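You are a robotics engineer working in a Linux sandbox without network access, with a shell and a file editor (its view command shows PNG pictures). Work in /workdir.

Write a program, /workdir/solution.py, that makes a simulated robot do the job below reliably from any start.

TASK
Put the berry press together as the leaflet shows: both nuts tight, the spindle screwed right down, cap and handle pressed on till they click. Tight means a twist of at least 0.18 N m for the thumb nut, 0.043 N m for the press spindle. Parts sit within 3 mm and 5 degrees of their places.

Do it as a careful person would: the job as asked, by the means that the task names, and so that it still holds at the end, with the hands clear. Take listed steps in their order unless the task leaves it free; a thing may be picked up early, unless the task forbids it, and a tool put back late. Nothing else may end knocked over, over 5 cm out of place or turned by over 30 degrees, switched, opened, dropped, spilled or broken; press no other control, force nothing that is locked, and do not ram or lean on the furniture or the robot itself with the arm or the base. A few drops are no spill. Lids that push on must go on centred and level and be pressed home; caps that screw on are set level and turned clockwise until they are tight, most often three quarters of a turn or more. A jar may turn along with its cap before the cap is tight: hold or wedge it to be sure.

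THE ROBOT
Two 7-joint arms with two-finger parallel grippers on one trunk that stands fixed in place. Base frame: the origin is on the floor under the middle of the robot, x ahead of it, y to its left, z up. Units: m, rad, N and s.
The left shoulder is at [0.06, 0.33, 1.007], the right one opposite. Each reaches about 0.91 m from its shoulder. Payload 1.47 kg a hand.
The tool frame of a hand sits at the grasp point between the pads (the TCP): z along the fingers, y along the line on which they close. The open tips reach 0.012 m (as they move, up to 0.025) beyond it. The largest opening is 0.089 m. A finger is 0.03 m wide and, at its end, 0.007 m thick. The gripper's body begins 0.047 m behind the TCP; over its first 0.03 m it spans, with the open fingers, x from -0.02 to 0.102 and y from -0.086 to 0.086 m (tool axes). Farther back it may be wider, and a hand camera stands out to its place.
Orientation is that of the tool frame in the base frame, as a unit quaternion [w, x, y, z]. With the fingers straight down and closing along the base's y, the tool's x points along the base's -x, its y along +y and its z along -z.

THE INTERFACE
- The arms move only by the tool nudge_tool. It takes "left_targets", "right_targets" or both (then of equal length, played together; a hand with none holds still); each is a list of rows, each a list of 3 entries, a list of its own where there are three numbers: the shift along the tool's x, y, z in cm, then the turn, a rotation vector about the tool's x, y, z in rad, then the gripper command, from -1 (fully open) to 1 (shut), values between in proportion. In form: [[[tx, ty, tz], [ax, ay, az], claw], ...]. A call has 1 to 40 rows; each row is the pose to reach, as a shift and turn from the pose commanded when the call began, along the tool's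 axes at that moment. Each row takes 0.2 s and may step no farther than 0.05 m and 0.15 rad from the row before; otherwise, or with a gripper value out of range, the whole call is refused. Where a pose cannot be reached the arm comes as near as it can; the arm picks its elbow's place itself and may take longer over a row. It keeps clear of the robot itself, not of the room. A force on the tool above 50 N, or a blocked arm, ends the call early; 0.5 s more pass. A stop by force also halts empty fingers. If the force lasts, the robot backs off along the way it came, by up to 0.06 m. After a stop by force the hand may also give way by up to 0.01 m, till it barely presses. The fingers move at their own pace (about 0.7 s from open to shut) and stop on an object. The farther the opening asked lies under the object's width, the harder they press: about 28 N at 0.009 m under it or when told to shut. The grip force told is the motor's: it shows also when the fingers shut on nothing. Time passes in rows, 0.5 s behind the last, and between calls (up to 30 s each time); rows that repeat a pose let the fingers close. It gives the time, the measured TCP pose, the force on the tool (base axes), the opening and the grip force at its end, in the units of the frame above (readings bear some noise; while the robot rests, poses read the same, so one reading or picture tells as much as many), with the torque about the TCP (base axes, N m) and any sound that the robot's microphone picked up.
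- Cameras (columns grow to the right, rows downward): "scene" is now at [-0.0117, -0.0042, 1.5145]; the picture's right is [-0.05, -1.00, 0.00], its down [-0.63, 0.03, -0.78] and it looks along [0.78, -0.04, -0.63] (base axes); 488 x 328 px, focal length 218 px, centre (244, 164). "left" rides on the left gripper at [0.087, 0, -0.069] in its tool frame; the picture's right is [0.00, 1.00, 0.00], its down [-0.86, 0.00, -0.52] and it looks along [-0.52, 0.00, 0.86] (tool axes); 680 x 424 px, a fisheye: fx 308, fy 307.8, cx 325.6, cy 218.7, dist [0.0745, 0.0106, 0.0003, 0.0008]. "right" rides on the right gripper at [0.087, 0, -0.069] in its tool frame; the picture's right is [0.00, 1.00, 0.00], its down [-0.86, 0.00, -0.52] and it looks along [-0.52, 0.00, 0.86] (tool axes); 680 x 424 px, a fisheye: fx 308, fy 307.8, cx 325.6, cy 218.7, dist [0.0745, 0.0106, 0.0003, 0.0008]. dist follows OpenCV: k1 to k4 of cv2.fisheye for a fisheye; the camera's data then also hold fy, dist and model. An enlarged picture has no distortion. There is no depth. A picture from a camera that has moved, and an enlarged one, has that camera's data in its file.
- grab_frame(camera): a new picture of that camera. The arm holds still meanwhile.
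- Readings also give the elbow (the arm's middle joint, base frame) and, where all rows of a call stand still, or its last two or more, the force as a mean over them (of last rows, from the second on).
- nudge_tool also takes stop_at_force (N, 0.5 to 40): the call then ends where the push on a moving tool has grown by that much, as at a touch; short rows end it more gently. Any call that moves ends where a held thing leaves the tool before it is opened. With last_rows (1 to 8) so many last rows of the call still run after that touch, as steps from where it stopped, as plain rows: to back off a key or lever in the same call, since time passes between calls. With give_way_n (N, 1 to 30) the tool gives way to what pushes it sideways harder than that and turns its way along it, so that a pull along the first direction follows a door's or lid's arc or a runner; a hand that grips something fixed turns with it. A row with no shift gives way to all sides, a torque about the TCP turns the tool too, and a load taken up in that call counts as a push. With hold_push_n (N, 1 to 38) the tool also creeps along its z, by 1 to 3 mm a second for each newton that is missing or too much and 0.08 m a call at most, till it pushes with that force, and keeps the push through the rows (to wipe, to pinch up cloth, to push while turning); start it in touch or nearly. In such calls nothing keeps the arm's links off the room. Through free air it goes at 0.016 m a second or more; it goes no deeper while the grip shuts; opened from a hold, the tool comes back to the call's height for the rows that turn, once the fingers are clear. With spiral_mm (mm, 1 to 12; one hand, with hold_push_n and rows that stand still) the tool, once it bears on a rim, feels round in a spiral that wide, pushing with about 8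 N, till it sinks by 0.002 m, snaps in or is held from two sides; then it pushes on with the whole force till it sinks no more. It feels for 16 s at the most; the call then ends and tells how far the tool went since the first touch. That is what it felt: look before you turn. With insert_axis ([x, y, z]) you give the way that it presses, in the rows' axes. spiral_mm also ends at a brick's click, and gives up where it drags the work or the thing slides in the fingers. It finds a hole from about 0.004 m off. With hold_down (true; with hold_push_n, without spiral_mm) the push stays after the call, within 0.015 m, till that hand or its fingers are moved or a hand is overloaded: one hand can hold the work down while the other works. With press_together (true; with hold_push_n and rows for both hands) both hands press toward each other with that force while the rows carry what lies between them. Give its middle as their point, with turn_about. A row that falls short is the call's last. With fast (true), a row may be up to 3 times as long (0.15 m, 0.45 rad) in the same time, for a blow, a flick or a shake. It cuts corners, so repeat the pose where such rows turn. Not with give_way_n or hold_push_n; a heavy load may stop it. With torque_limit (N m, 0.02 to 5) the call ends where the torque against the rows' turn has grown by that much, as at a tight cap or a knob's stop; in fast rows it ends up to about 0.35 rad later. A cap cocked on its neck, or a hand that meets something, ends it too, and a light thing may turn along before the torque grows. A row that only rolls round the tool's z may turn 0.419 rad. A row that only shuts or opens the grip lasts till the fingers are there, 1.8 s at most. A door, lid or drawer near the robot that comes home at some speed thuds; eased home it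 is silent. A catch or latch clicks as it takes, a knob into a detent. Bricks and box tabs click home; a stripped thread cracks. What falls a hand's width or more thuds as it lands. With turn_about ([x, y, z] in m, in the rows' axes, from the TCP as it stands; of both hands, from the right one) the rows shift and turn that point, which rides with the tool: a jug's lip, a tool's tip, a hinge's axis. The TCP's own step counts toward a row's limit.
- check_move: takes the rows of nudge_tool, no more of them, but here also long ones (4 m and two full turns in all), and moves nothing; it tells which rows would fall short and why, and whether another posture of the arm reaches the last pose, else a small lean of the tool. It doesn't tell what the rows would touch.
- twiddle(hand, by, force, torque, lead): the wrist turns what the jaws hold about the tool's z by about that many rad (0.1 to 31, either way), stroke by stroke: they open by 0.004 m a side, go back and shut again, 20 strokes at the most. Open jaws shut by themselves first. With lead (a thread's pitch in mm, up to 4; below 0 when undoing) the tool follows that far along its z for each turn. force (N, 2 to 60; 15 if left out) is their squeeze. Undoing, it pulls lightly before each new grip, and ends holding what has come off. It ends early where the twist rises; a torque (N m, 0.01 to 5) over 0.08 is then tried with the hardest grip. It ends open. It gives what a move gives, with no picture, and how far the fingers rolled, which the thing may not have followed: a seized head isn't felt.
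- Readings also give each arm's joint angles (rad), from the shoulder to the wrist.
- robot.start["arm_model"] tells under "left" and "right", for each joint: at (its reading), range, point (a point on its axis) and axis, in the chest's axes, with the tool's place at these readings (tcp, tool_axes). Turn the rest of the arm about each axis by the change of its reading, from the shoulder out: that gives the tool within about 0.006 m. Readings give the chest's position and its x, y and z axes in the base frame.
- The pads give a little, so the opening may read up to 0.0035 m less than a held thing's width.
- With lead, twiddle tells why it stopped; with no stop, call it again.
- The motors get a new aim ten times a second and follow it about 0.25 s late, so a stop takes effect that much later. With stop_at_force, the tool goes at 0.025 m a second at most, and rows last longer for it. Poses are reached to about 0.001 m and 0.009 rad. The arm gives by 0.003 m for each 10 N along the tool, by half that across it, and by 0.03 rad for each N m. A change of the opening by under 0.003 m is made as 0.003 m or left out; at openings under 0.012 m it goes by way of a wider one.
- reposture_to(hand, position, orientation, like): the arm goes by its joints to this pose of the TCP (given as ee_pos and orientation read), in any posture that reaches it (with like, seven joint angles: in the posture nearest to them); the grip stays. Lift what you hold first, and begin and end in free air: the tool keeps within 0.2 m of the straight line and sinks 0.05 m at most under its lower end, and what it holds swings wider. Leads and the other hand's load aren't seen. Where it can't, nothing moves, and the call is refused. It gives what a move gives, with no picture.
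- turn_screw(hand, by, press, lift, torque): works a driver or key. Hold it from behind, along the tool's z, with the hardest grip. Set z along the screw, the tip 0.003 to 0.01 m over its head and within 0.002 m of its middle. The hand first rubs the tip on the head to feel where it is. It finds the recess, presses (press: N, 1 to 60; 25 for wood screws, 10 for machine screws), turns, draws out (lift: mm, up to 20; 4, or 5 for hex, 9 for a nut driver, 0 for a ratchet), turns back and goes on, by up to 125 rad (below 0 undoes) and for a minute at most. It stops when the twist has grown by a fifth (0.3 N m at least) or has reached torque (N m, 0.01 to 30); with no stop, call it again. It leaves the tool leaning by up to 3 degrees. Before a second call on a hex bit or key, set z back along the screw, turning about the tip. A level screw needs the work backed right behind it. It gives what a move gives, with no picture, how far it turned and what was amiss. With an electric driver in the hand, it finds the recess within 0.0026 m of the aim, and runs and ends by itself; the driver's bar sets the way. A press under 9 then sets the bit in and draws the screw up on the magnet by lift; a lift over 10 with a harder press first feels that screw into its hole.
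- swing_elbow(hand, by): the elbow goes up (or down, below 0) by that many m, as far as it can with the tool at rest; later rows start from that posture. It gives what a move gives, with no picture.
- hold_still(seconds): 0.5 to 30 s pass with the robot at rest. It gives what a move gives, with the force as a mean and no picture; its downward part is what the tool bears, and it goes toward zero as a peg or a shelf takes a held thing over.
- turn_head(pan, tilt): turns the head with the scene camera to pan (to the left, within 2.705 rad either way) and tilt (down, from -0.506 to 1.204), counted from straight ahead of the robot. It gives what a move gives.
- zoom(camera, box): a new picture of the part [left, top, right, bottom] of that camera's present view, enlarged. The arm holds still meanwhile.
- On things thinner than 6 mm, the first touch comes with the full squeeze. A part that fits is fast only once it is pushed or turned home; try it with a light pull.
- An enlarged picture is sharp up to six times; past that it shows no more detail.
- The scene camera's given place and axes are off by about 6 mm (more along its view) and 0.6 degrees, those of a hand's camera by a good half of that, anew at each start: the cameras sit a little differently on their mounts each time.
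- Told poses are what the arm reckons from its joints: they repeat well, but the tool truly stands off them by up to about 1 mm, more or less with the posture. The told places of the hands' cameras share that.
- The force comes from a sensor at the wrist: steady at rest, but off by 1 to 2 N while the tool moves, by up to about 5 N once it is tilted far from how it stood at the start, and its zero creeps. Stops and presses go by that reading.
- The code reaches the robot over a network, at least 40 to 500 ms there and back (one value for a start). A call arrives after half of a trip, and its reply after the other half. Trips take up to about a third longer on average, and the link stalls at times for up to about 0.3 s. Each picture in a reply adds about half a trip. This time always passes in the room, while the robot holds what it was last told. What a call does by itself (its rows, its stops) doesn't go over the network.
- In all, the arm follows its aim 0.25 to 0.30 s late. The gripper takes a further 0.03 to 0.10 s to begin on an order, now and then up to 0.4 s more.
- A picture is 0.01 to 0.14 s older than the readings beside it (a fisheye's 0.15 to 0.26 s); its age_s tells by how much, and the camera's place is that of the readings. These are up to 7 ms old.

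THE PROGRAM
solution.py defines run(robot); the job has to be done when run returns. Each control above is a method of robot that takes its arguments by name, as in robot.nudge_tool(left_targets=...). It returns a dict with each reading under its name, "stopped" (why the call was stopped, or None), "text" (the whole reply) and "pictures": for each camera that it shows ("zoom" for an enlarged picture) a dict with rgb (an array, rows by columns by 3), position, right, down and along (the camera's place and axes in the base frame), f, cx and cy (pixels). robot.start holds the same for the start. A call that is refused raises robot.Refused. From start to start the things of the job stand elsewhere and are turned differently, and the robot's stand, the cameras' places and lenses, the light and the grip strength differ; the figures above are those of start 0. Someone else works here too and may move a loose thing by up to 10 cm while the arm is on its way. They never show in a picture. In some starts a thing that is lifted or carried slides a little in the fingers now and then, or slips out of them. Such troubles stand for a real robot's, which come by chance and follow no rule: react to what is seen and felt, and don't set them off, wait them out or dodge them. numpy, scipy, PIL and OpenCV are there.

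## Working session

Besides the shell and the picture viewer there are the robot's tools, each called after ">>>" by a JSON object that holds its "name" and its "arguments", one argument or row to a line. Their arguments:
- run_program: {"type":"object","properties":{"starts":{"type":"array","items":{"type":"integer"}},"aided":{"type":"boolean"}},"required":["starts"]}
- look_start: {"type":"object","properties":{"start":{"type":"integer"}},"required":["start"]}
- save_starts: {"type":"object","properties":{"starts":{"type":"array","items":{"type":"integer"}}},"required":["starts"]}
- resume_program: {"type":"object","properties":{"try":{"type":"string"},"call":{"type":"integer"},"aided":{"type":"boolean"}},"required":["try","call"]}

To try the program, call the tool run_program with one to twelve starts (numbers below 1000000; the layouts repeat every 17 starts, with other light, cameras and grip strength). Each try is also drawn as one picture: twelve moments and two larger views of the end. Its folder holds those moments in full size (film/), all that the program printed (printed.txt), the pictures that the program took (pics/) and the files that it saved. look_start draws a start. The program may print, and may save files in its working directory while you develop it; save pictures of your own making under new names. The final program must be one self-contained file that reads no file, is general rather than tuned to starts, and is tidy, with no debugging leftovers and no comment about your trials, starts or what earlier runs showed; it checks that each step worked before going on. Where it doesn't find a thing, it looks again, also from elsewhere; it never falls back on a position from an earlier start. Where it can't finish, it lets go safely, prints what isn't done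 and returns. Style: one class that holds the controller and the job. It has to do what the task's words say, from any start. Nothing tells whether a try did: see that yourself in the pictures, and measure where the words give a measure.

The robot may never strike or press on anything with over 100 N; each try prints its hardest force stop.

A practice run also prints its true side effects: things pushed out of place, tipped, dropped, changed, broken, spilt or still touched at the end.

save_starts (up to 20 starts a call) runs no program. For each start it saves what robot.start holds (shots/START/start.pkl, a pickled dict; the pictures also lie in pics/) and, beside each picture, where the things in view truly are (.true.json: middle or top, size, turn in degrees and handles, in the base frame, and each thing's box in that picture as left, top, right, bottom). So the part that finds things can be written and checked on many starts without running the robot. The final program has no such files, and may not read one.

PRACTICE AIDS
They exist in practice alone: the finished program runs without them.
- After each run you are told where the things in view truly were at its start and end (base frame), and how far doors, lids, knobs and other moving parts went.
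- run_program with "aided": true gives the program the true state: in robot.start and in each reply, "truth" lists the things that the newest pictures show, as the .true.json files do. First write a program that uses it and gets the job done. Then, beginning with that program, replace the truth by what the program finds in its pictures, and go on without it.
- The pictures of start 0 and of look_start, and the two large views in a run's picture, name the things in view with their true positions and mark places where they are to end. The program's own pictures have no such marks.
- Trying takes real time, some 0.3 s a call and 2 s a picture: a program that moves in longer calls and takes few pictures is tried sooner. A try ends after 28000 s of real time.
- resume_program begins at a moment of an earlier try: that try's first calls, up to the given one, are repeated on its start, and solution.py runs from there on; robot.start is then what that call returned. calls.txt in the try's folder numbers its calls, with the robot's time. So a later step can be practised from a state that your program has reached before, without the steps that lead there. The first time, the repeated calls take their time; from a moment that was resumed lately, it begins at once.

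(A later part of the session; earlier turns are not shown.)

```bash
cd /workdir && ls dev tools runs && wc -l dev/p*.py && cat dev/p1_geom.py dev/p2_parts.py
```

```text
dev:
base0.py
e1.py
e10.py
e11.py
e12.py
e2.py
e3.py
e4.py
e5.py
e6.py
e7.py
e8.py
e9.py
harness.py
p1_geom.py
p2_parts.py
p3_find.py
p4_hand.py
p5_robot.py
p6_job.py
p7_steps.py

runs:
002_start1
003_start1
004_start1
005_start2
006_start16
007_start16
008_start16
010_start1
010_start4
011_start22
011_start24
011_start25
011_start26
011_start28
011_start31
011_start33
011_start34
012_start0
013_start0
014_start0
015_start0
016_start0
017_start0
018_start18
018_start19
018_start20
018_start21
018_start23
018_start27
018_start29
018_start30
018_start32
019_start35
019_start38
019_start48
019_start63
020_start35
020_start38
020_start48
020_start63
021_start36
021_start37
021_start47
021_start51
022_start18
022_start20
022_start22
022_start24
023_start18
023_start20
023_start22
023_start24

tools:
build.py
cal16.py
cal2.py
col.py
col2.py
col3.py
det.py
dims.py
drop.py
dry.py
ds.py
ed.py
h1.py
kin0.py
lv.py
mont.py
off.py
ov.py
panm.py
py
sl.sh
t1.py
t2.py
t3.py
t4.py
t5.py
util.py
  266 dev/p1_geom.py
  198 dev/p2_parts.py
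  294 dev/p3_find.py
  113 dev/p4_hand.py
  366 dev/p5_robot.py
  480 dev/p6_job.py
  156 dev/p7_steps.py
 1873 total
import bisect
import functools
import itertools

import cv2
import numpy as np
from scipy import ndimage, spatial
from scipy.spatial.transform import Rotation

MM = 0.001
UP = np.array([0.0, 0.0, 1.0])
EYE = np.eye(4)


# ---------------------------------------------------------------- poses

def pose(shift=(0, 0, 0), turn=(0, 0, 0)):
    """A 4 x 4 pose from a shift and a rotation vector."""
    T = np.eye(4)
    T[:3, :3] = cv2.Rodrigues(np.array(turn, float))[0]
    T[:3, 3] = shift
    return T


def flat(x=0.0, y=0.0, z=0.0, yaw=0.0):
    return pose((x, y, z), (0, 0, yaw))


def inv(T):
    out = np.eye(4)
    out[:3, :3] = T[:3, :3].T
    out[:3, 3] = -T[:3, :3].T @ T[:3, 3]
    return out


def apply(T, points):
    return np.asarray(points, float) @ T[:3, :3].T + T[:3, 3]


def moved(T, shift=(0, 0, 0), turn=(0, 0, 0)):
    """T shifted, and turned about its own origin, along the outer axes."""
    out = pose(turn=turn) @ T
    out[:3, 3] = T[:3, 3] + shift
    return out


def turn_of(T):
    return Rotation.from_matrix(T[:3, :3]).as_rotvec()


def yaw_of(T):
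    return float(np.arctan2(T[1, 0] - T[0, 1], T[0, 0] + T[1, 1]))


def norm(v):
    return float(np.linalg.norm(v))


def unit(v):
    v = np.asarray(v, float)
    return v / np.maximum(np.linalg.norm(v, axis=-1, keepdims=True), 1e-12)


def heading(angle):
    return np.array([np.cos(angle), np.sin(angle), 0.0])


def wrap(angle, period=2 * np.pi):
    return (angle + period / 2) % period - period / 2


def swing(a, b):
    """The least rotation vector that takes direction a to direction b."""
    axis = np.cross(a, b)
    return unit(axis) * np.arctan2(norm(axis), np.dot(a, b))


# ---------------------------------------------------------------- shapes
# A model is a list of solids (for hiding and clearance) and of edge samples (for fitting).
# Their sizes are given in mm. An edge sample is a point, its tangent, and the direction
# toward the darker side where that is known.

def at(x=0.0, y=0.0, z=0.0, degrees=0.0):
    return flat(x * MM, y * MM, z * MM, np.radians(degrees))


def slab(half_x, half_y, z0, z1, place=EYE, paint=None):
    return dict(T=place @ at(z=(z0 + z1) / 2), half=np.array([half_x, half_y, (z1 - z0) / 2]) * MM, paint=paint)


def tube(radius, z0, z1, bore=0.0, place=EYE, paint=None):
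    return dict(slab(radius, radius, z0, z1, place, paint), radius=radius * MM, bore=bore * MM)


def samples(points, tangents, dark, place):
    R = place[:3, :3].T
    return np.hstack([apply(place, points * MM), unit(tangents) @ R, dark @ R])


def ring(radius, z, place=EYE, dark=0, count=40, arc=(0, 360)):
    """A circle; dark is 1 where it is darker outside and -1 where it is darker inside."""
    a = np.radians(arc[0] + (arc[1] - arc[0]) * (np.arange(count) + 0.5) / count)
    out = np.c_[np.cos(a), np.sin(a), 0 * a]
    return samples(out * radius + UP * z, np.cross(UP, out), out * dark, place)


def line(a, b, place=EYE, dark=(0, 0, 0), count=8):
    a, b = np.array(a, float), np.array(b, float)
    share = (np.arange(count)[:, None] + 1.0) / (count + 1)
    return samples(a + share * (b - a), np.tile(b - a, (count, 1)), np.tile(dark, (count, 1)), place)


def limb(radius, z0, z1, place=EYE, dark=0, count=6):
    """The two sides of a cylinder, which shift with the viewpoint: axis point, axis, radius, dark."""
    axis = line((0, 0, z0), (0, 0, z1), place, count=count)[:, :6]
    return np.vstack([np.c_[axis, np.full(count, side * radius * MM), np.full(count, dark)] for side in (1, -1)])


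def box_edges(half_x, half_y, z0, z1, place=EYE, count=8):
    corners = [(half_x, half_y), (-half_x, half_y), (-half_x, -half_y), (half_x, -half_y)]
    edges = []
    for a, b in zip(corners, corners[1:] + corners[:1]):
        edges += [line((*a, z0), (*b, z0), place, count=count), line((*a, z1), (*b, z1), place, count=count),
                  line((*a, z0), (*a, z1), place, count=count)]
    return edges


def model(solids, edges, limbs=()):
    return dict(solids=list(solids), edges=np.vstack([np.zeros((0, 9)), *edges]),
                limbs=np.vstack([np.zeros((0, 8)), *limbs]))


def placed(solids, T):
    return [dict(solid, T=T @ solid["T"]) for solid in solids]


def span_in_circle(start, way, radius):
    a = np.maximum((way[:, :2] ** 2).sum(1), 1e-14)
    b = (start[:, :2] * way[:, :2]).sum(1)
    square = b * b - a * ((start[:, :2] ** 2).sum(1) - radius ** 2)
    root = np.sqrt(np.maximum(square, 0))
    return np.where(square > 0, (-b - root) / a, np.inf), np.where(square > 0, (-b + root) / a, -np.inf)


def entry(starts, ends, solid, shrink):
    """How far along, from 0 to 1, each of some straight lines enters the solid; infinite where it misses."""
    back = inv(solid["T"])
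    start = apply(back, starts)
    way = apply(back, ends) - start
    way[np.abs(way) < 1e-9] = 1e-9
    half = solid["half"] - shrink
    low, high = (-half - start) / way, (half - start) / way
    enter = np.maximum(np.minimum(low, high).max(1), 0)
    leave = np.minimum(np.maximum(low, high).min(1), 1)
    if "radius" in solid and (enter < leave).any():
        a, b = span_in_circle(start, way, solid["radius"] - shrink)
        enter, leave = np.maximum(enter, a), np.minimum(leave, b)
        if solid["bore"]:
            a, b = span_in_circle(start, way, solid["bore"] + shrink)
            enter = np.where((a <= enter) & (enter < b), b, enter)
    return np.where(enter < leave, enter, np.inf)


def hidden(points, eye, solids, shrink=0.25 * MM):
    """Which points the solids hide from the eye."""
    out = np.zeros(len(points), bool)
    for solid in solids:
        out |= entry(points, eye, solid, shrink) < np.inf
    return out


def distance(points, solids):
    """How far each point is from the nearest solid."""
    out = np.full(len(points), np.inf)
    for solid in solids:
        p = apply(inv(solid["T"]), points)
        d = np.abs(p) - solid["half"]
        if "radius" in solid:
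            r = np.hypot(p[:, 0], p[:, 1])
            d = np.c_[np.maximum(r - solid["radius"], solid["bore"] - r if solid["bore"] else -1.0), d[:, 2]]
        out = np.minimum(out, np.linalg.norm(np.maximum(d, 0), axis=1) + np.minimum(d.max(1), 0))
    return out


# ---------------------------------------------------------------- fitting models to pictures
# A view is a picture without distortion: rgb, its blurred copy, f, centre and the camera's pose T.

def project(view, points):
    """Pixels of points that are given in the camera's frame."""
    return points[..., :2] / np.maximum(points[..., 2:], 1e-3) * view["f"] + view["centre"]


def all_edges(shape, eye):
    """The edge samples of a model, with the cylinders' sides as the eye (in the model's frame) sees them."""
    centre, axis, radius, dark = np.split(shape["limbs"], [3, 6, 7], axis=1)
    toward = eye - centre
    toward -= axis * (toward * axis).sum(1, keepdims=True)
    sine = np.clip(np.abs(radius) / np.maximum(np.linalg.norm(toward, axis=1, keepdims=True), 1e-6), 0, 1)
    out = unit(toward) * sine + np.cross(axis, unit(toward)) * np.sign(radius) * np.sqrt(1 - sine ** 2)
    return np.vstack([shape["edges"], np.hstack([centre + out * np.abs(radius), axis, out * dark])])


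def outline(shape, seen_as, view, covers=(), border=4):
    """The visible edge samples of a model at the pose seen_as; covers are solids in the camera's frame."""
    eye = inv(seen_as)[:3, 3]
    edges = all_edges(shape, eye)
    points = apply(seen_as, edges[:, :3])
    pixels = project(view, points)
    along = project(view, points + 1e-4 * edges[:, 3:6] @ seen_as[:3, :3].T) - pixels
    normals = unit(along)[:, ::-1] * [1, -1]
    darker = ((project(view, points + 1e-4 * edges[:, 6:] @ seen_as[:3, :3].T) - pixels) * normals).sum(1)
    keep = (points[:, 2] > 0.02) & (pixels > border).all(1) & (pixels < np.array(view["rgb"].shape[1::-1]) - border).all(1)
    keep[keep] = ~hidden(edges[keep, :3], eye, shape["solids"]) & ~hidden(points[keep], np.zeros(3), covers, -0.6 * MM)
    normals[darker < 0] *= -1
    return dict(index=np.flatnonzero(keep), points=edges[keep, :3], pixels=pixels[keep], normals=normals[keep],
                signed=np.abs(darker[keep]) > 1e-6, scale=view["f"] / points[keep, 2])


def edge_strength(slope, signed):
    """0 to 1 from the colour's slope toward the normal; a signed edge has to get darker that way."""
    size = np.linalg.norm(slope, axis=-1) * np.where(signed, slope.sum(-1) < 0, 1)
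    return size ** 2 / (size ** 2 + 30.0), size


def find_edges(view, seen, window):
    """For each sample, the offset along its normal to the best edge within window pixels, and its strength."""
    steps = np.arange(-np.ceil(window) - 2, np.ceil(window) + 2.1, 0.5, dtype=np.float32)
    where = (seen["pixels"][:, None] + steps[None, :, None] * seen["normals"][:, None]).astype(np.float32)
    colours = cv2.remap(view["soft"], where[..., 0], where[..., 1], cv2.INTER_LINEAR, borderMode=cv2.BORDER_REPLICATE)
    strength, size = edge_strength((colours[:, 4:] - colours[:, :-4]) / 2, seen["signed"][:, None])
    steps = steps[3:-3]
    left, middle, right = size[:, :-2], size[:, 1:-1], size[:, 2:]
    score = np.sqrt(middle) * strength[:, 1:-1] * (middle >= left) * (middle > right) * np.exp(-(steps / window) ** 2)
    rows, best = np.arange(len(score)), score.argmax(1)
    left, middle, right = left[rows, best], middle[rows, best], right[rows, best]
    fine = 0.25 * (right - left) / np.maximum(2 * middle - left - right, 1e-6)
    return steps[best] + np.clip(fine, -0.25, 0.25), strength[rows, best + 1] * (score[rows, best] > 0)


def align(shape, views, seen_as, spread, reach=1.5 * MM, covers=None, padding=0):
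    """Fits the numbers x of seen_as(x, view), each about 0 +- its spread, so that the model lies on the edges.

    Gives x and the share of the visible outline, with padding more samples, that then lies on an edge."""
    spread = np.asarray(spread, float)
    x, support = np.zeros(len(spread)), 0.0
    for share in (1, 1, 0.6, 0.4, 0.25, 0.15, 0.1, 0.1):
        normal, pull, hits, count = np.diag(spread ** -2), -x * spread ** -2, 0.0, 0
        for view in views:
            T = seen_as(x, view)
            seen = outline(shape, T, view, covers(view) if covers else ())
            if len(seen["index"]) < 4:
                continue
            scale = np.median(seen["scale"])
            tight = max(1.5, 0.3 * MM * scale)
            window = max(tight, min(reach * share * scale, 30))
            offset, strength = find_edges(view, seen, window)
            slopes = np.array([((project(view, apply(seen_as(x + step, view), seen["points"])) - seen["pixels"])
                                * seen["normals"]).sum(1) for step in np.eye(len(x)) * 1e-5]).T / 1e-5
            weight = strength / (1 + (offset / (0.5 * window)) ** 2) / window ** 2
            normal += slopes.T @ (slopes * weight[:, None])
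            pull += slopes.T @ (offset * weight)
            hits += (strength * (np.abs(offset) < tight)).sum()
            count += len(offset)
        x = x + np.linalg.solve(normal, pull)
        support = hits / max(count + padding, 20)
    return x, support


# ---------------------------------------------------------------- the parts
# Each part stands on z = 0 of its own frame, the way up that it has in the finished press.

POST, SPOUT, SLOT = 100.7, 100.0, 54.8
FLOOR, SHOULDER, STUD = 72.5, 189.4, 221.4
SLOTS = [at(degrees=22.5 + 45 * k) @ at(SLOT, 0, 51.7) for k in range(8)]
RACK_SLOTS = [at(x, y, 5.6) for x in (-30.1, 30.1) for y in (-78.15, -26.05, 26.05, 78.15)]


def pan_model():
    solids = [tube(88.9, 50, 68.5, 84.8, paint="red"), tube(85, 40, 54, paint="red"), tube(64, 54, 70, paint="red"),
              tube(15.9, 38, 58.4, 12.8, at(0, -SPOUT), paint="red")]
    edges = [ring(88.9, 68.5, arc=(-78, 258), count=90), ring(84.8, 68.5, arc=(-78, 258), dark=-1, count=90),
             ring(15.9, 58.4, at(0, -SPOUT), arc=(150, 390)), ring(12.8, 58.4, at(0, -SPOUT), dark=-1)]
    limbs = []
    for k in range(8):
        edges += [line((5, side, FLOOR), (39, side, FLOOR), at(degrees=45 * k), dark=(0, -side, 0)) for side in (1, -1)]
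        wall = at(degrees=22.5 + 45 * k)
        edges += [line((64.3, -24, FLOOR - 0.3), (64.3, 24, FLOOR - 0.3), wall, dark=(1, 0, 0)),
                  line((49.1, -16, FLOOR), (49.1, 16, FLOOR), wall, dark=(1, 0, 0))]
    for post in at(POST), at(-POST):
        solids += [tube(8, 70, SHOULDER, 0, post, paint="steel"), tube(4, SHOULDER, STUD, 0, post, paint="steel"),
                   slab(13, 12, 48, 68, post, paint="red")]
        edges += [ring(8, SHOULDER, post, dark=1, count=24), ring(3, STUD, post, count=16)]
        limbs += [limb(3.9, 192, 220, post, count=10), limb(8, 80, 185, post, count=10)]
    solids += [slab(20, 8.5, 0, 40, at(degrees=45 + 90 * k) @ at(87), "red") for k in range(4)]
    return model(solids, edges, limbs)


def leaflet_model():
    board = pose(turn=(0, np.radians(30), 0))
    corners = [(0, -212, 0), (0, 212, 0), (0, 212, 302), (0, -212, 302)]
    return model([slab(2, 212, 0, 302, board @ at(2), paint="paper"), slab(95, 210, 0, 3, at(105))],
                 [line(corners[k - 1], corners[k], board, count=30) for k in range(4)])


def rack_model():
    return model([slab(50.2, 107.6, 0, 27, paint="walnut")], box_edges(50.2, 107.6, 0, 27, count=14))


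def block_model():
    return model([slab(30, 30, 0, 34, paint="walnut")], box_edges(30, 30, 0, 34) + [ring(7.1, 34, dark=-1, count=24)])


def sieve_model():
    solids = [tube(11, 0, 12.7, paint="steel"), tube(3, 12.7, 28.4, paint="steel"), tube(8, 28.4, 38.9, paint="black"),
              tube(6, 38.9, 41, paint="black")]
    return model(solids, [ring(11, 0), ring(11, 12.7), ring(8, 28.4), ring(8, 38.9), ring(6, 41, count=24)],
                 [limb(11, 0, 12.7), limb(3, 12.7, 28.4), limb(8, 28.4, 38.9, dark=-1)])


def stave_model():
    return model([slab(5, 17, 0, 95, paint="oak")], box_edges(5, 17, 0, 95))


def hoop_model():
    solids = [tube(68.5, 0, 14, 62.5, paint="steel"), tube(66.6, 14, 17, 50.8, paint="steel"),
              tube(55.5, 17, 23, 51.3, paint="steel"), tube(56.6, 23, 29, 52.6, paint="steel")]
    return model(solids, [ring(70.1, 0, count=50), ring(66.6, 17, count=80), ring(56.8, 29, count=80), ring(53, 29, count=80),
                          ring(62.5, 14, count=50), ring(51, 14, count=50)])


def ram_model():
    return model([tube(47.9, 0, 16.5, paint="oak"), tube(16.2, 16.5, 99.5, paint="oak")],
                 [ring(47.9, 1.5, count=60), ring(47.9, 16.5, count=60), ring(16.2, 16.5), ring(16.2, 99.2), ring(14.8, 101)],
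                 [limb(47.9, 2, 16.5, count=4), limb(16.2, 16.5, 99, count=16)])


def cap_model():
    return model([tube(19.55, 6.5, 11.75, paint="brass"), tube(19.55, 0, 6.5, 16.8, paint="brass")],
                 [ring(19.55, 0), ring(19.55, 11.75), ring(16.8, 0), ring(16.8, 6.5, count=24)], [limb(19.55, 0, 11.75)])


def yoke_model():
    solids = [slab(32, 11.8, 0, 18.6, at(side * 52), paint="red") for side in (1, -1)] + [tube(20, 0, 24.4, paint="red")]
    edges = [ring(20, 24.4), ring(20, 0), ring(6.4, 26, dark=-1, count=30)]
    for end in at(degrees=0), at(degrees=180):
        solids += [tube(13.8, 0, 19.5, 0, end @ at(100.5), paint="red")]
        edges += [ring(13.8, z, end @ at(100.5), arc=(-115, 115), count=24) for z in (0, 19.5)]
        edges += [ring(4.55, 19.5, end @ at(100.5), dark=-1, count=24)]
        edges += [line((20, y, z), (88, y, z), end, count=14) for y in (11.8, -11.8) for z in (0, 18.6)]
    return model(solids, edges)


def nut_model():
    a = np.radians(np.arange(0, 360, 6))
    rim = np.c_[np.cos(a), np.sin(a), 0 * a] * (14.25 + 0.71 * np.cos(6 * a))[:, None]
    along = np.roll(rim, -1, 0) - np.roll(rim, 1, 0)
    edges = [samples(rim + UP * z, along, -unit(rim), EYE) for z in (6, 16.2)]
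    return model([tube(13.6, 6, 16.2, paint="black"), tube(8.8, 0, 6, paint="black")],
                 edges + [ring(4.1, 17, count=16), ring(8.8, 0, count=24), ring(4.3, 0, dark=-1, count=24)],
                 [limb(14.4, 6, 16.2, dark=-1, count=4)])


def spindle_model():
    solids = [tube(5.5, 0, 48.1, paint="steel"), tube(12.5, 48.1, 62.1, paint="steel"), tube(4.8, 62.1, 72.1, paint="steel")]
    return model(solids, [ring(12.5, 48.1), ring(12.5, 62.1), ring(3.8, 72.1, count=16), ring(4.5, 0, count=16)],
                 [limb(5.6, 2, 46, count=20), limb(12.5, 48.1, 62.1), limb(4.8, 62.1, 71)])


def handle_model():
    solids = [tube(12, 0, 14.6, paint="black"), tube(9.1, 14.6, 17.5, paint="black")]
    edges = [ring(12, 0, dark=-1), ring(12, 14.6), ring(9.1, 17.5, count=24), ring(4.8, 0, dark=-1, count=16)]
    limbs = [limb(12, 0, 14.6, dark=-1)]
    for end in at(degrees=0), at(degrees=180):
        bar, knob = end @ pose((0, 0, 9.5 * MM), (0, np.pi / 2, 0)), end @ at(55)
        solids += [tube(4.2, 12, 47, 0, bar, paint="steel"), tube(8.9, 5.8, 13.5, 0, knob, paint="black"),
                   tube(5, 1, 18, 0, knob, paint="black")]
        edges += [ring(8.9, z, knob, dark=-1, count=24) for z in (5.8, 13.5)]
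        limbs += [limb(4.2, 13, 46, bar, count=10), limb(8.9, 5.8, 13.5, knob, dark=-1, count=3)]
    return model(solids, edges, limbs)


def joined(*members):
    """One model from pairs of a model and its place."""
    def shifted(rows, T, directions):
        return np.hstack([apply(T, rows[:, :3]), *(rows[:, k:k + 3] @ T[:3, :3].T for k in directions),
                          rows[:, directions[-1] + 3:]])

    return model([solid for shape, T in members for solid in placed(shape["solids"], T)],
                 [shifted(shape["edges"], T, (3, 6)) for shape, T in members],
                 [shifted(shape["limbs"], T, (3,)) for shape, T in members])


MODELS = dict(pan=pan_model(), leaflet=leaflet_model(), rack=rack_model(), block=block_model(), sieve=sieve_model(),
              stave=stave_model(), hoop=hoop_model(), ram=ram_model(), cap=cap_model(), yoke=yoke_model(),
              nut=nut_model(), spindle=spindle_model(), handle=handle_model())
MODELS["bowl"] = model(MODELS["pan"]["solids"][:3], [ring(88.9, 68.5, count=90), ring(84.8, 68.5, dark=-1, count=90)])
MODELS["spout"] = model([tube(15.9, 38, 58.4, 0, at(0, -SPOUT - 3), paint="red")], [])
MODELS["full rack"] = joined((MODELS["rack"], EYE), *((MODELS["stave"], slot) for slot in RACK_SLOTS))


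def tipped(about_y, about_z=0.0):
    return pose(turn=(0, np.radians(about_y), 0)) @ at(degrees=about_z)


# The ways in which a thing can lie on the table, the usual one first, each with the turn (degrees) after
# which it looks the same again; 0 where every turn does.
ON_SIDE, UPSIDE_DOWN = pose(turn=(np.pi / 2, 0, 0)), tipped(180)
RESTS = {"bowl": [(EYE, 0)], "rack": [(EYE, 180)], "full rack": [(EYE, 180)], "block": [(EYE, 90)],
         "sieve": [(EYE, 0), (tipped(96.5), 360)],
         "stave": [(tipped(90), 180), (tipped(90, 90), 180), (EYE, 180)],
         "hoop": [(EYE, 0), (UPSIDE_DOWN, 0)],
         "ram": [(EYE, 0), (tipped(111.2), 360)],
         "cap": [(EYE, 0), (UPSIDE_DOWN, 0)],
         "yoke": [(EYE, 180), (UPSIDE_DOWN, 180), (ON_SIDE, 360)],
         "nut": [(EYE, 60), (UPSIDE_DOWN, 60), (tipped(90, 30), 360), (tipped(45, 30), 360)],
         "spindle": [(tipped(82.7), 360)],
         "handle": [(EYE, 180), (UPSIDE_DOWN, 180), (ON_SIDE, 360)]}

# For each part of the press: what it goes into or onto, its seats there, and how far (mm) it is lowered to them.
SEATS = dict(sieve=("pan", [at(0, -SPOUT, 44)], 15),
             stave=("pan", SLOTS, 21),
             hoop=("pan", [at(z=133.5)], 14),
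             ram=("pan", [at(z=FLOOR)], 91),
             cap=("ram", [at(z=94.5)], 7),
             yoke=("pan", [at(z=190.5)], 32),
             nut=("pan", [at(POST, 0, 219), at(-POST, 0, 219)], 3),
             spindle=("yoke", [at(z=6)], 19),
             handle=("yoke", [at(z=53)], 8))
STANDS = dict(stave=("rack", RACK_SLOTS, 22), spindle=("block", [at(z=4)], 30))
STAVES, NUTS = [f"stave {number}" for number in range(1, 9)], ["nut 1", "nut 2"]

# Screws: the thread's lead (mm), the twist to tighten with (N m), and the height (mm) in the pan when tight.
THREADS = dict(nut=(1.25, 0.27, 211.5), spindle=(4, 0.08, 179.7))


def kind_of(name):
    return name.rstrip(" 0123456789")


def turned(T, period, step=15):
    """The poses that look like T, for a thing that repeats after period degrees about its own z."""
    return np.array([T @ at(degrees=degrees) for degrees in range(0, 360, period or step)])


SYMMETRY = dict(sieve=0, stave=180, hoop=0, ram=0, cap=0, yoke=180, nut=60, spindle=0, handle=180)


def alike(kind, T):
    """The poses that are as good as T and differ from it by a turn about the vertical."""
    return turned(T, SYMMETRY[kind], 30) if abs(T[2, 2]) > 0.99 else T[None]


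# Where the fingers may take a part: the spot (they close along its y), its width there, and how deep (mm beyond the
# TCP) the spot lies between the pads. A part is fitted by its first spot, with the fingers leaning by up to LEANS degrees.
HOLDS = dict(sieve=[(at(z=33.6), 16, 19), (at(z=6.5), 22, 18)],
             stave=[(at(z=87, degrees=90), 10, 15), (at(z=78), 34, 12)],
             hoop=[(at(0, 53.2, 26) @ pose(turn=(-0.18, 0, 0)), 5.6, 19)],
             ram=[(at(z=88), 32.6, 12), (at(z=45), 32.6, 12)],
             cap=[(at(z=6), 39.1, 19.3)],
             yoke=[(at(z=12), 40, 14.5), (at(42, 0, 10), 23.6, 16), (at(68, 0, 10), 23.6, 16)],
             nut=[(at(z=11), 28, 17.5)],
             spindle=[(at(z=55), 25, 18), (at(z=30), 11.5, 18), (at(z=36) @ ON_SIDE, 72.1, 12)],
             handle=[(at(z=8), 24, 18.5)])
LEANS = dict(sieve=20, stave=20, ram=20, yoke=20)
```

```bash
cd /workdir && cat dev/p3_find.py dev/p4_hand.py
```

```text
# ---------------------------------------------------------------- finding things by their colours

def skin(solids, spacing):
    """Points on the outer faces of solids: position, normal and the number of the solid."""
    def steps(half):
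        return np.linspace(-half, half, int(np.ceil(2 * half / spacing)) + 1)

    def circle(radius, z, outward, upward):
        out = np.array([heading(a) for a in np.linspace(0, 2 * np.pi, int(6.3 * radius / spacing) + 4, endpoint=False)])
        return np.hstack([out * radius + UP * z, out * outward + UP * upward])

    found = []
    for number, solid in enumerate(solids):
        half, faces = solid["half"], []
        if "radius" in solid:
            outer, inner = solid["radius"], solid["bore"]
            faces += [circle(outer, z, 1, 0) for z in steps(half[2])]
            faces += [circle((outer + inner) / 2 + r, side * half[2], 0, side)
                      for r in steps((outer - inner) / 2) for side in (1, -1)]
        else:
            for axis, side in itertools.product(range(3), (1, -1)):
                grid = np.array(list(itertools.product(*[[side * half[k]] if k == axis else steps(half[k]) for k in range(3)])))
                faces.append(np.hstack([grid, np.tile(side * EYE[axis, :3], (len(grid), 1))]))
        faces = np.vstack(faces)
        found.append(np.c_[apply(solid["T"], faces[:, :3]), faces[:, 3:] @ solid["T"][:3, :3].T, np.full(len(faces), number)])
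    found = np.vstack(found)
    return found[distance(found[:, :3] + 0.5 * MM * found[:, 3:6], solids) > 0.2 * MM]


def lowest(solid):
    down, half = np.abs(solid["T"][2, :3]), solid["half"]
    return solid["T"][2, 3] - (np.hypot(*down[:2]) * half[0] + down[2] * half[2] if "radius" in solid else down @ half)


def resting(kind, T, height):
    """T raised or lowered until the thing touches a level top at that height."""
    return moved(T, UP * (height - min(lowest(solid) for solid in placed(MODELS[kind]["solids"], T))))


@functools.cache
def surface(kind):
    solids = MODELS[kind]["solids"]
    size = max(norm(solid["T"][:3, 3]) + norm(solid["half"]) for solid in solids)
    points = skin(solids, float(np.clip(size / 25, 2.5 * MM, 10 * MM)))
    return points[np.random.default_rng(0).permutation(len(points))]


# Ranges of the three tones, each counted from the table's.
GREY = 0.34
PAINTS = dict(table=((-0.15, 0.12), (-0.3, 0.3), (-1.5, 9)), red=((0.68, 9), (0.4, 9), (-9, 9)),
              walnut=((0.26, 0.62), (0.32, 1.0), (-3, -0.2)), oak=((0.04, 0.32), (0.2, 1.3), (-1.8, 9)),
              brass=((-1.2, -0.08), (0.45, 9), (-1.5, 9)), steel=((0.12, 0.56), (-0.35, 0.21), (-1.1, 9)),
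              black=((0.11, 0.56), (-0.35, 0.25), (-9, -0.5)), paper=((0.2, 0.52), (-0.2, 0.32), (-0.45, 9)))


def tones(view):
    """Each pixel's lack of green, its warmth and its brightness, on log scales."""
    red, green, blue = np.moveaxis(np.log(view["soft"] + 8), -1, 0)
    return np.stack([red + blue - 2 * green, red - blue, green], -1)


def table_tone(views):
    """The median tone of what is green in the middle of these pictures."""
    every = np.vstack([tones(view)[200:560:4, ::4].reshape(-1, 3) for view in views])
    green = (every[:, 0] < -0.25) & (every[:, 0] + every[:, 1] < 0.06) & (every[:, 2] > 3.8)
    if not green.any():
        raise RuntimeError("the table was not seen")
    return np.median(every[green], axis=0)


def paint_maps(view, table):
    """How well each pixel fits each paint, from 0 to 1; the sheen that greys the table in places is taken out."""
    tone = tones(view) - table
    bare = (np.abs(tone[..., :2]) < [0.08, 0.15]).all(-1)
    if bare.mean() > 0.1:
        tone[..., 2] -= np.median(tone[bare, 2])
    green = ((np.abs(tone - [0.06, 0, 0]) < [0.17, 0.3, 0.8]).all(-1) + 1e-3).astype(np.float32)
    sheen = np.divide(*(cv2.GaussianBlur(image, (0, 0), 0.08 * view["f"]) for image in (tone[..., 0].clip(-0.1, 0.23) * green, green)))
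    tone[..., 0] -= sheen * np.clip((GREY - tone[..., 0]) / (GREY - sheen), 0, 1)
    maps = {}
    for paint, ranges in PAINTS.items():
        low, high = np.array(ranges, np.float32).T
        maps[paint] = np.clip(0.5 + np.minimum(tone - low, high - tone) / [0.08, 0.1, 0.3], 0, 1).min(-1).astype(np.float32)
    return maps


def in_sight(view, solid):
    centre, size = solid["T"][:3, 3], norm(solid["half"])
    if centre[2] < size + 0.01:
        return centre[2] > -size and norm(centre) < 3 * size + 0.05
    half = np.array(view["rgb"].shape[1::-1]) / 2
    return (np.abs(project(view, centre) - half) < half + 2 * size * view["f"] / (centre[2] - size)).all()


def blank(view, solids):
    """Marks the pixels that solids (in the camera's frame) explain."""
    for solid in solids:
        if "radius" in solid:
            corners = [heading(a) * solid["radius"] + UP * z * solid["half"][2] for a in np.arange(16) * np.pi / 8 for z in (1, -1)]
        else:
            corners = np.array(list(itertools.product((1, -1), repeat=3))) * solid["half"]
        corners = apply(solid["T"], corners)
        if corners[:, 2].max() > 0.03:
            hull = cv2.convexHull(np.clip(project(view, corners), -2e4, 2e4).astype(np.int32))
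            cv2.fillConvexPoly(view["free"], hull, 0)
            cv2.polylines(view["free"], [hull], True, 0, 4)


@functools.cache
def template(kind, eye):
    """What the eye (in the thing's frame) sees: points on the thing, their paints, and points just beside it."""
    solids, points, eye = MODELS[kind]["solids"], surface(kind)[:1200], np.array(eye)
    paints = np.array([solid["paint"] or "" for solid in solids])[points[:, 6].astype(int)]
    facing = (points[:, 3:6] * unit(eye - points[:, :3])).sum(1)
    front = np.flatnonzero((facing > 0.4) & (paints != ""))[:150]
    front = front[~hidden(points[front, :3], eye, solids)]
    beside = points[:, :3] + 5 * MM * unit(points[:, 3:6] - 0.9 * facing[:, None] * unit(eye - points[:, :3]))
    beside = beside[~hidden(2 * beside - eye, eye, solids, -2.5 * MM)][:70]
    return points[front, :3] - 0.7 * MM * points[front, 3:6], paints[front], beside


def likeness(kind, view, T, shifts=np.zeros((1, 3))):
    """How well the colours fit the thing at T plus each shift, from 0 to 1."""
    seen_as = inv(view["T"]) @ T
    inside, paints, beside = template(kind, tuple(np.round(inv(seen_as)[:3, 3] / 0.06) * 0.06))
    if not len(inside) or not len(beside):
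        return np.zeros(len(shifts))

    def read(points, image):
        where = project(view, apply(seen_as, points)[None] + (shifts @ view["T"][:3, :3])[:, None]).astype(np.float32)
        free = cv2.remap(view["free"], where, None, cv2.INTER_NEAREST)
        return (cv2.remap(image, where, None, cv2.INTER_LINEAR) * free + 0.4 * (1 - free)).mean(1)

    names, counts = np.unique(paints, return_counts=True)
    weights = np.sqrt(counts) / np.sqrt(counts).sum()
    body = sum(weight * read(inside[paints == name], view["maps"][name]) for name, weight in zip(names, weights))
    other = sum(weight * read(beside, view["maps"][name]) for name, weight in zip(names, weights))
    return body * (0.7 * (1 - other) + 0.3 * read(beside, view["maps"]["table"]))


def guesses(kind, rest, period, view, table):
    """Likely poses of a thing that lies on the table that way, the best first."""
    rest = resting(kind, rest, table)
    points = apply(rest, surface(kind)[:, :3])
    middle = (points.max(0) + points.min(0)) / 2
    rest, size = moved(rest, -middle * [1, 1, 0]), np.linalg.norm((points - middle)[:, :2], axis=1).max()
    step = max(2.5 * MM, size / 12)
    spots = np.mgrid[0.25:1.15:step, -0.85:0.85:step].reshape(2, -1).T
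    seen = apply(inv(view["T"]), np.c_[spots, np.full(len(spots), middle[2])])
    pixels = project(view, seen).astype(int)
    keep = (pixels >= 0).all(1) & (pixels < view["free"].shape[::-1]).all(1)
    if not keep.any():
        return []
    spots, pixels, window = spots[keep], pixels[keep], int(2 * size * view["f"] / np.median(seen[keep, 2])) + 1

    def share(image, width):
        return cv2.blur(image, (width, width))[pixels[:, 1], pixels[:, 0]]

    keep = share(np.maximum(view["maps"]["table"], 1 - view["free"]), 2 * window) > 0.25
    painted = [(view["maps"][paint] > 0.7) * view["free"] for paint in {s["paint"] for s in MODELS[kind]["solids"]} - {None}]
    for image in painted:
        keep &= share(image, window) > 0.004
    spots = spots[keep & (share(np.max(painted, axis=0), window // 3 + 1 if kind != "hoop" else window) > 0.08)]
    tile = max(2 * size, 0.08)
    cells, found = np.round(spots / tile) * tile, []
    for cell in np.unique(cells, axis=0):
        shifts = np.pad(spots[(cells == cell).all(1)] - cell, ((0, 0), (0, 1)))
        for yaw in np.radians(np.linspace(0, period, int(np.radians(period) * size / (2 * step)) + 1, endpoint=False)):
            T = flat(*cell, 0, yaw) @ rest
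            scores = likeness(kind, view, T, shifts)
            found.append((scores.max(), moved(T, shifts[scores.argmax()])))
    return sorted(found, key=lambda guess: -guess[0])


# ---------------------------------------------------------------- finding a part that may lie anyhow

COARSE = 3  # pixels to a cell of the maps below


def rays(view, cells):
    """The directions through some cells (column, row) of a view, in the camera's frame, to a depth of 1."""
    return np.pad(((cells + 0.5) * COARSE - 0.5 - view["centre"]) / view["f"], ((0, 0), (0, 1)), constant_values=1)


def weigh(view, solids, paints, inside_top):
    """Maps how deep the known solids lie in a view, and how much each cell speaks for or against a new thing of each paint."""
    height, width = np.array(view["rgb"].shape[:2]) // COARSE
    maps = {paint: cv2.resize(image[:height * COARSE, :width * COARSE], (width, height), interpolation=cv2.INTER_AREA)
            for paint, image in view["maps"].items()}
    ways = rays(view, np.mgrid[:height, :width][::-1].reshape(2, -1).T)
    depth, expected = np.ones(len(ways)), np.full(len(ways), None)
    for solid in solids:
        centre = solid["T"][:3, 3]
        near = np.flatnonzero(centre @ centre - (ways @ centre) ** 2 / (ways ** 2).sum(1) < norm(solid["half"]) ** 2)
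        reached = entry(np.zeros((len(near), 3)), ways[near], solid, 0)
        nearer = reached < depth[near]
        depth[near[nearer]], expected[near[nearer]] = reached[nearer], solid["paint"]
    telling = (inside_top(apply(view["T"], ways * depth[:, None])) > 0.005) & (depth > 0.15) & (expected != "paper")
    telling = ndimage.binary_erosion(telling.reshape(height, width), iterations=2)
    view["depth"], expected = depth.reshape(height, width), expected.reshape(height, width)
    usual = np.max([maps[paint] * ndimage.binary_dilation(expected == paint, iterations=2) for paint in maps], axis=0)
    view["evidence"] = telling * np.array([maps[paint] * (1 - usual) - 0.6 * (1 - maps[paint]) * np.maximum(usual, maps["red"])
                                           for paint in paints])


def paints_of(kind):
    return sorted({solid["paint"] for solid in MODELS[kind]["solids"]})


def votes(view, seen, layers):
    """The evidence at points that are given in the camera's frame; none where a known solid hides them."""
    cells = np.clip((project(view, seen) + 0.5) // COARSE, 0, np.array(view["depth"].shape[::-1]) - 1).astype(int)
    shown = seen[..., 2] < view["depth"][cells[..., 1], cells[..., 0]] + 2 * MM
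    return view["evidence"][layers, cells[..., 1], cells[..., 0]] * shown


def layers_of(kind, points):
    return np.array([paints_of(kind).index(solid["paint"]) for solid in MODELS[kind]["solids"]])[points[:, 6].astype(int)]


def evidence(kind, views, turns, places, count=80):
    """How much the weighed views speak for the part in each of some poses; 1 where all of it shows as something new."""
    points, total = surface(kind)[:count], 0
    for view in views:
        axes = (view["T"][:3, :3].T @ turns).swapaxes(1, 2)
        seen = (points[:, :3] - MM * points[:, 3:6]) @ axes + apply(inv(view["T"]), places)[:, None]
        facing = np.maximum(-(points[:, 3:6] @ axes * unit(seen)).sum(-1), 0)
        total = total + 4 * (votes(view, seen, layers_of(kind, points)) * facing).mean(1)
    return total / len(views)


def seeds(kind, views, rng, count=12000):
    """Random poses (turns and places) that put a point of the part where the views agree on something new."""
    def drawn(weights, number):
        return rng.choice(len(weights), number, p=weights / weights.sum())

    spots = []
    for view in views:
        rows, columns = np.divmod(drawn(view["evidence"].max(0).clip(1e-3).ravel() ** 2, 3 * count), view["depth"].shape[1])
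        depths = view["depth"][rows, columns] - 0.18 * rng.random(len(rows)) ** 2
        spots.append(apply(view["T"], rays(view, np.c_[columns, rows]) * depths[:, None]))
    spots = np.vstack(spots)
    points = rng.choice(surface(kind), len(spots))
    agreed = sum(votes(view, apply(inv(view["T"]), spots), layers_of(kind, points)) for view in views)
    chosen = drawn(agreed.clip(1e-3) ** 4, count)
    rests = np.array([rest[:3, :3] for rest, _ in RESTS[kind]])
    level = Rotation.from_rotvec(UP * rng.uniform(0, 2 * np.pi, (count, 1))).as_matrix() @ rng.choice(rests, count)
    turns = np.where(rng.random((count, 1, 1)) < 0.5, level, Rotation.from_quat(rng.normal(size=(count, 4))).as_matrix())
    return turns, spots[chosen] - (turns @ points[chosen, :3, None])[..., 0]


def hunt(kind, views, rng):
    """Likely poses of a part, the best first: many random ones climb toward the evidence, and the poorer drop out."""
    points, (turns, places) = surface(kind)[:, :3], seeds(kind, views, rng)
    middle, size = points.mean(0), np.linalg.norm(points - points.mean(0), axis=1).max()
    scores = evidence(kind, views, turns, places)
    for number, share in zip(np.geomspace(1200, 100, 40).astype(int), np.geomspace(0.4, 0.03, 40)):
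        keep = np.argsort(-scores)[:number]
        turns, places, scores = turns[keep], places[keep], scores[keep]
        for _ in range(2400 // (number + 400)):
            reach = share * rng.random((number, 1))
            tried = Rotation.from_rotvec(1.6 * reach * rng.normal(size=(number, 3))).as_matrix() @ turns
            shifted = places + (turns - tried) @ middle + 0.6 * size * reach * rng.normal(size=(number, 3))
            rated = evidence(kind, views, tried, shifted)
            better = rated > scores
            turns[better], places[better], scores[better] = tried[better], shifted[better], rated[better]
    found = []
    for index in np.argsort(-scores):
        T = pose(places[index], Rotation.from_matrix(turns[index]).as_rotvec())
        if all(distance(apply(inv(other) @ T, points[:60]), MODELS[kind]["solids"]).clip(0).mean() > 0.04 * size for other in found):
            found.append(T)
    return found


def turned_about_middle(kind, T, turn):
    out, middle = moved(T, turn=turn), surface(kind)[:, :3].mean(0)
    return moved(out, apply(T, middle) - apply(out, middle))


def jolted(kind, T, rng):
    """A pose near T, or T turned far about one of its own axes."""
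    turn = rng.normal(size=3) * rng.choice([0.05, 0.15, 0.4])
    if rng.random() < 0.4:
        turn = T[:3, rng.integers(3)] * rng.choice([np.pi, rng.normal()])
    return moved(turned_about_middle(kind, T, turn), rng.normal(size=3) * 1.5 * MM)


def settled(kind, T, rest, table):
    """The pose near T in which a part lies on the table that way."""
    turns = [swing(option[:3, :3] @ rest[2, :3], UP) for option in turned(T, SYMMETRY[kind], 2)]
    index = np.argmin([norm(turn) for turn in turns])
    return resting(kind, turned_about_middle(kind, turned(T, SYMMETRY[kind], 2)[index], turns[index]), table)


# ---------------------------------------------------------------- the hand and the arm

SHOULDERS = dict(left=np.array([0.06, 0.33, 1.007]), right=np.array([0.06, -0.33, 1.007]))
UPPER_ARM, FOREARM, WRIST_BACK, WRIST_ASIDE = 0.2977, 0.3512, 0.2467, 0.076
WIDEST, ROOM = 0.0888, 0.009
DOWN = pose(turn=(np.pi, 0, 0))
MOUNT = pose((0.0866, 0, -0.0692), (0, -0.5436, 0)) @ flat(yaw=np.pi / 2)


def upright(position, yaw, lean=(0, 0)):
    """A tool pose with the fingers down; they lean toward the level vector lean, by its length."""
    return moved(flat(*position, yaw) @ DOWN, turn=(lean[1], -lean[0], 0))


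def bearing(hand, point):
    return np.arctan2(point[1] - SHOULDERS[hand][1], point[0] - SHOULDERS[hand][0])


def coordinates(hand, T, roll=0.0):
    """Position, yaw and lean of a tool pose; the yaw is counted as the wrist would get there."""
    turn = swing(-UP, T[:3, 2])
    yaw = yaw_of(pose(turn=-turn) @ T @ DOWN)
    middle = bearing(hand, T[:3, 3]) + roll
    return np.array([*T[:3, 3], middle + wrap(yaw - middle), -turn[1], turn[0]])


def fingertip(opening):
    """How far the fingers reach beyond the TCP."""
    return np.interp(opening, [0, 0.022, 0.045, 0.067, 0.089], [0.0245, 0.025, 0.0237, 0.0196, 0.0122])


def finger_solids(opening):
    gap, tip = opening / 2 / MM, fingertip(opening) / MM
    sections = [(gap, gap + 7.2, tip - 18, tip), (gap, gap + 12, tip - 40, tip - 18),
                (gap + 2, gap + 18, tip - 52, tip - 36), (gap + 8, gap + 32, -52, tip - 50), (0, gap + 43, -80, -47)]
    return [slab(15, (outer - inner) / 2, z0, z1, at(0, side * (inner + outer) / 2))
            for inner, outer, z0, z1 in sections for side in (1, -1)] + [slab(21, 52, -77, -47)]


HAND_BODY = [slab(36, 54, -150, -72), slab(12, 17, -125, -75, at(-42)), slab(21, 25, -80, -47, at(83)),
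             slab(25, 25, -105, -62, at(87)), slab(25, 15, -135, -90, at(55)), tube(56, -300, -150)]


def wrist_point(hand, T):
    flange = T[:3, 3] - WRIST_BACK * T[:3, 2]
    inward = SHOULDERS[hand] - flange
    return flange + WRIST_ASIDE * unit(inward - T[:3, 2] * (inward @ T[:3, 2]))


def stretch(hand, T):
    """The distance from shoulder to wrist as a share of the arm's length."""
    return norm(wrist_point(hand, T) - SHOULDERS[hand]) / (UPPER_ARM + FOREARM)


def forearm_solid(hand, T):
    """The forearm in the base frame, for an elbow that is about halfway up."""
    wrist = wrist_point(hand, T)
    length = min(norm(wrist - SHOULDERS[hand]), UPPER_ARM + FOREARM)
    way = unit(SHOULDERS[hand] - wrist)
    bend = np.arccos(np.clip((length ** 2 + FOREARM ** 2 - UPPER_ARM ** 2) / (2 * length * FOREARM), -1, 1))
    return tube(55, -60, FOREARM / MM, 0, pose(wrist, swing(UP, unit(way + 0.5 * np.tan(bend) * unit(UP - way * way[2])))))


def backed(T, length):
    """The tool drawn back along its fingers."""
    return moved(T, -length * T[:3, 2])


def drawn_in(hand, T, most=0.975):
    """The pose moved toward the shoulder, on the level, until the arm reaches it."""
    for _ in range(60):
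        if stretch(hand, T) <= most:
            break
        T = moved(T, -0.005 * heading(bearing(hand, T[:3, 3])))
    return T


def strain(hand, poses, opening, table, rise=0.04):
    """How awkward each of a stack of tool poses, and rising from it, is for the arm; infinite where it won't do."""
    place, across, along = poses[:, :3, 3], poses[:, :3, 0], poses[:, :3, 2]
    lean = np.arccos(np.clip(-along[:, 2], -1, 1))
    inward = SHOULDERS[hand] - place + WRIST_BACK * along
    outward = -unit(inward - along * (inward * along).sum(1, keepdims=True))
    level = unit((place - SHOULDERS[hand]) * [1, 1, 0])
    ahead = level + (along - UP) * (level * along).sum(1, keepdims=True) / np.minimum(along[:, 2:] - 1, -0.1)
    roll = np.arccos(np.clip((across * ahead).sum(1), -1, 1))
    reach = np.max([np.linalg.norm(inward + WRIST_ASIDE * outward - shift, axis=1) for shift in (0, UP * rise, -rise * along)], axis=0)
    reach /= UPPER_ARM + FOREARM
    camera = place[:, 2] + 0.104 * across[:, 2] - 0.047 * along[:, 2] - 0.025 * np.abs(poses[:, 2, 1])
    tips = place[:, 2] + fingertip(opening) * along[:, 2] - np.abs(poses[:, 2, :2]) @ [0.015, opening / 2 + 0.007]
    able = (lean < 1.1) & (roll < 2.8) & (reach < 0.988) & (camera > table + 0.007) & (tips > table + 0.7 * MM)
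    return np.where(able, 0.7 * lean + 0.5 * lean ** 2 + 0.08 * roll ** 2 + 8 * np.maximum(reach - 0.93, 0), np.inf)


@functools.cache
def grips(kind, final):
    """Grips on a part: the tool's pose in the part's frame, the width held, and a cost.

    A leaning finger gets down to a low part only with its corner, so the spot may lie off the pad's middle."""
    found = []
    for number, (spot, width, depth) in enumerate(HOLDS[kind][:1] if final else HOLDS[kind]):
        most, tip = LEANS.get(kind, 0) if final else 180, fingertip(width * MM) / MM
        offsets = [(0, depth)]
        if not final:
            offsets += [(0, tip - 6), (0, tip - 3.5)] + [(side * aside, tip - back) for side in (1, -1)
                                                         for aside, back in ((6, 9), (10, 6.5), (10, 4.5), (12, 3))]
        for degrees, side, (aside, deep) in itertools.product(range(-most, most + 1, 10), (0, 180), offsets):
            found.append((spot @ tipped(degrees, side) @ DOWN @ at(-aside, 0, -deep), width * MM,
                          0.5 * number + 0.02 * abs(aside) + 0.02 * abs(deep - depth) + 0.02 * abs(degrees) * final))
    return [(grip, width, cost) for grip, width, cost in found
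            if distance(apply(inv(grip), surface(kind)[:, :3]), finger_solids(width + 3 * MM) + HAND_BODY).min() > 0]
```

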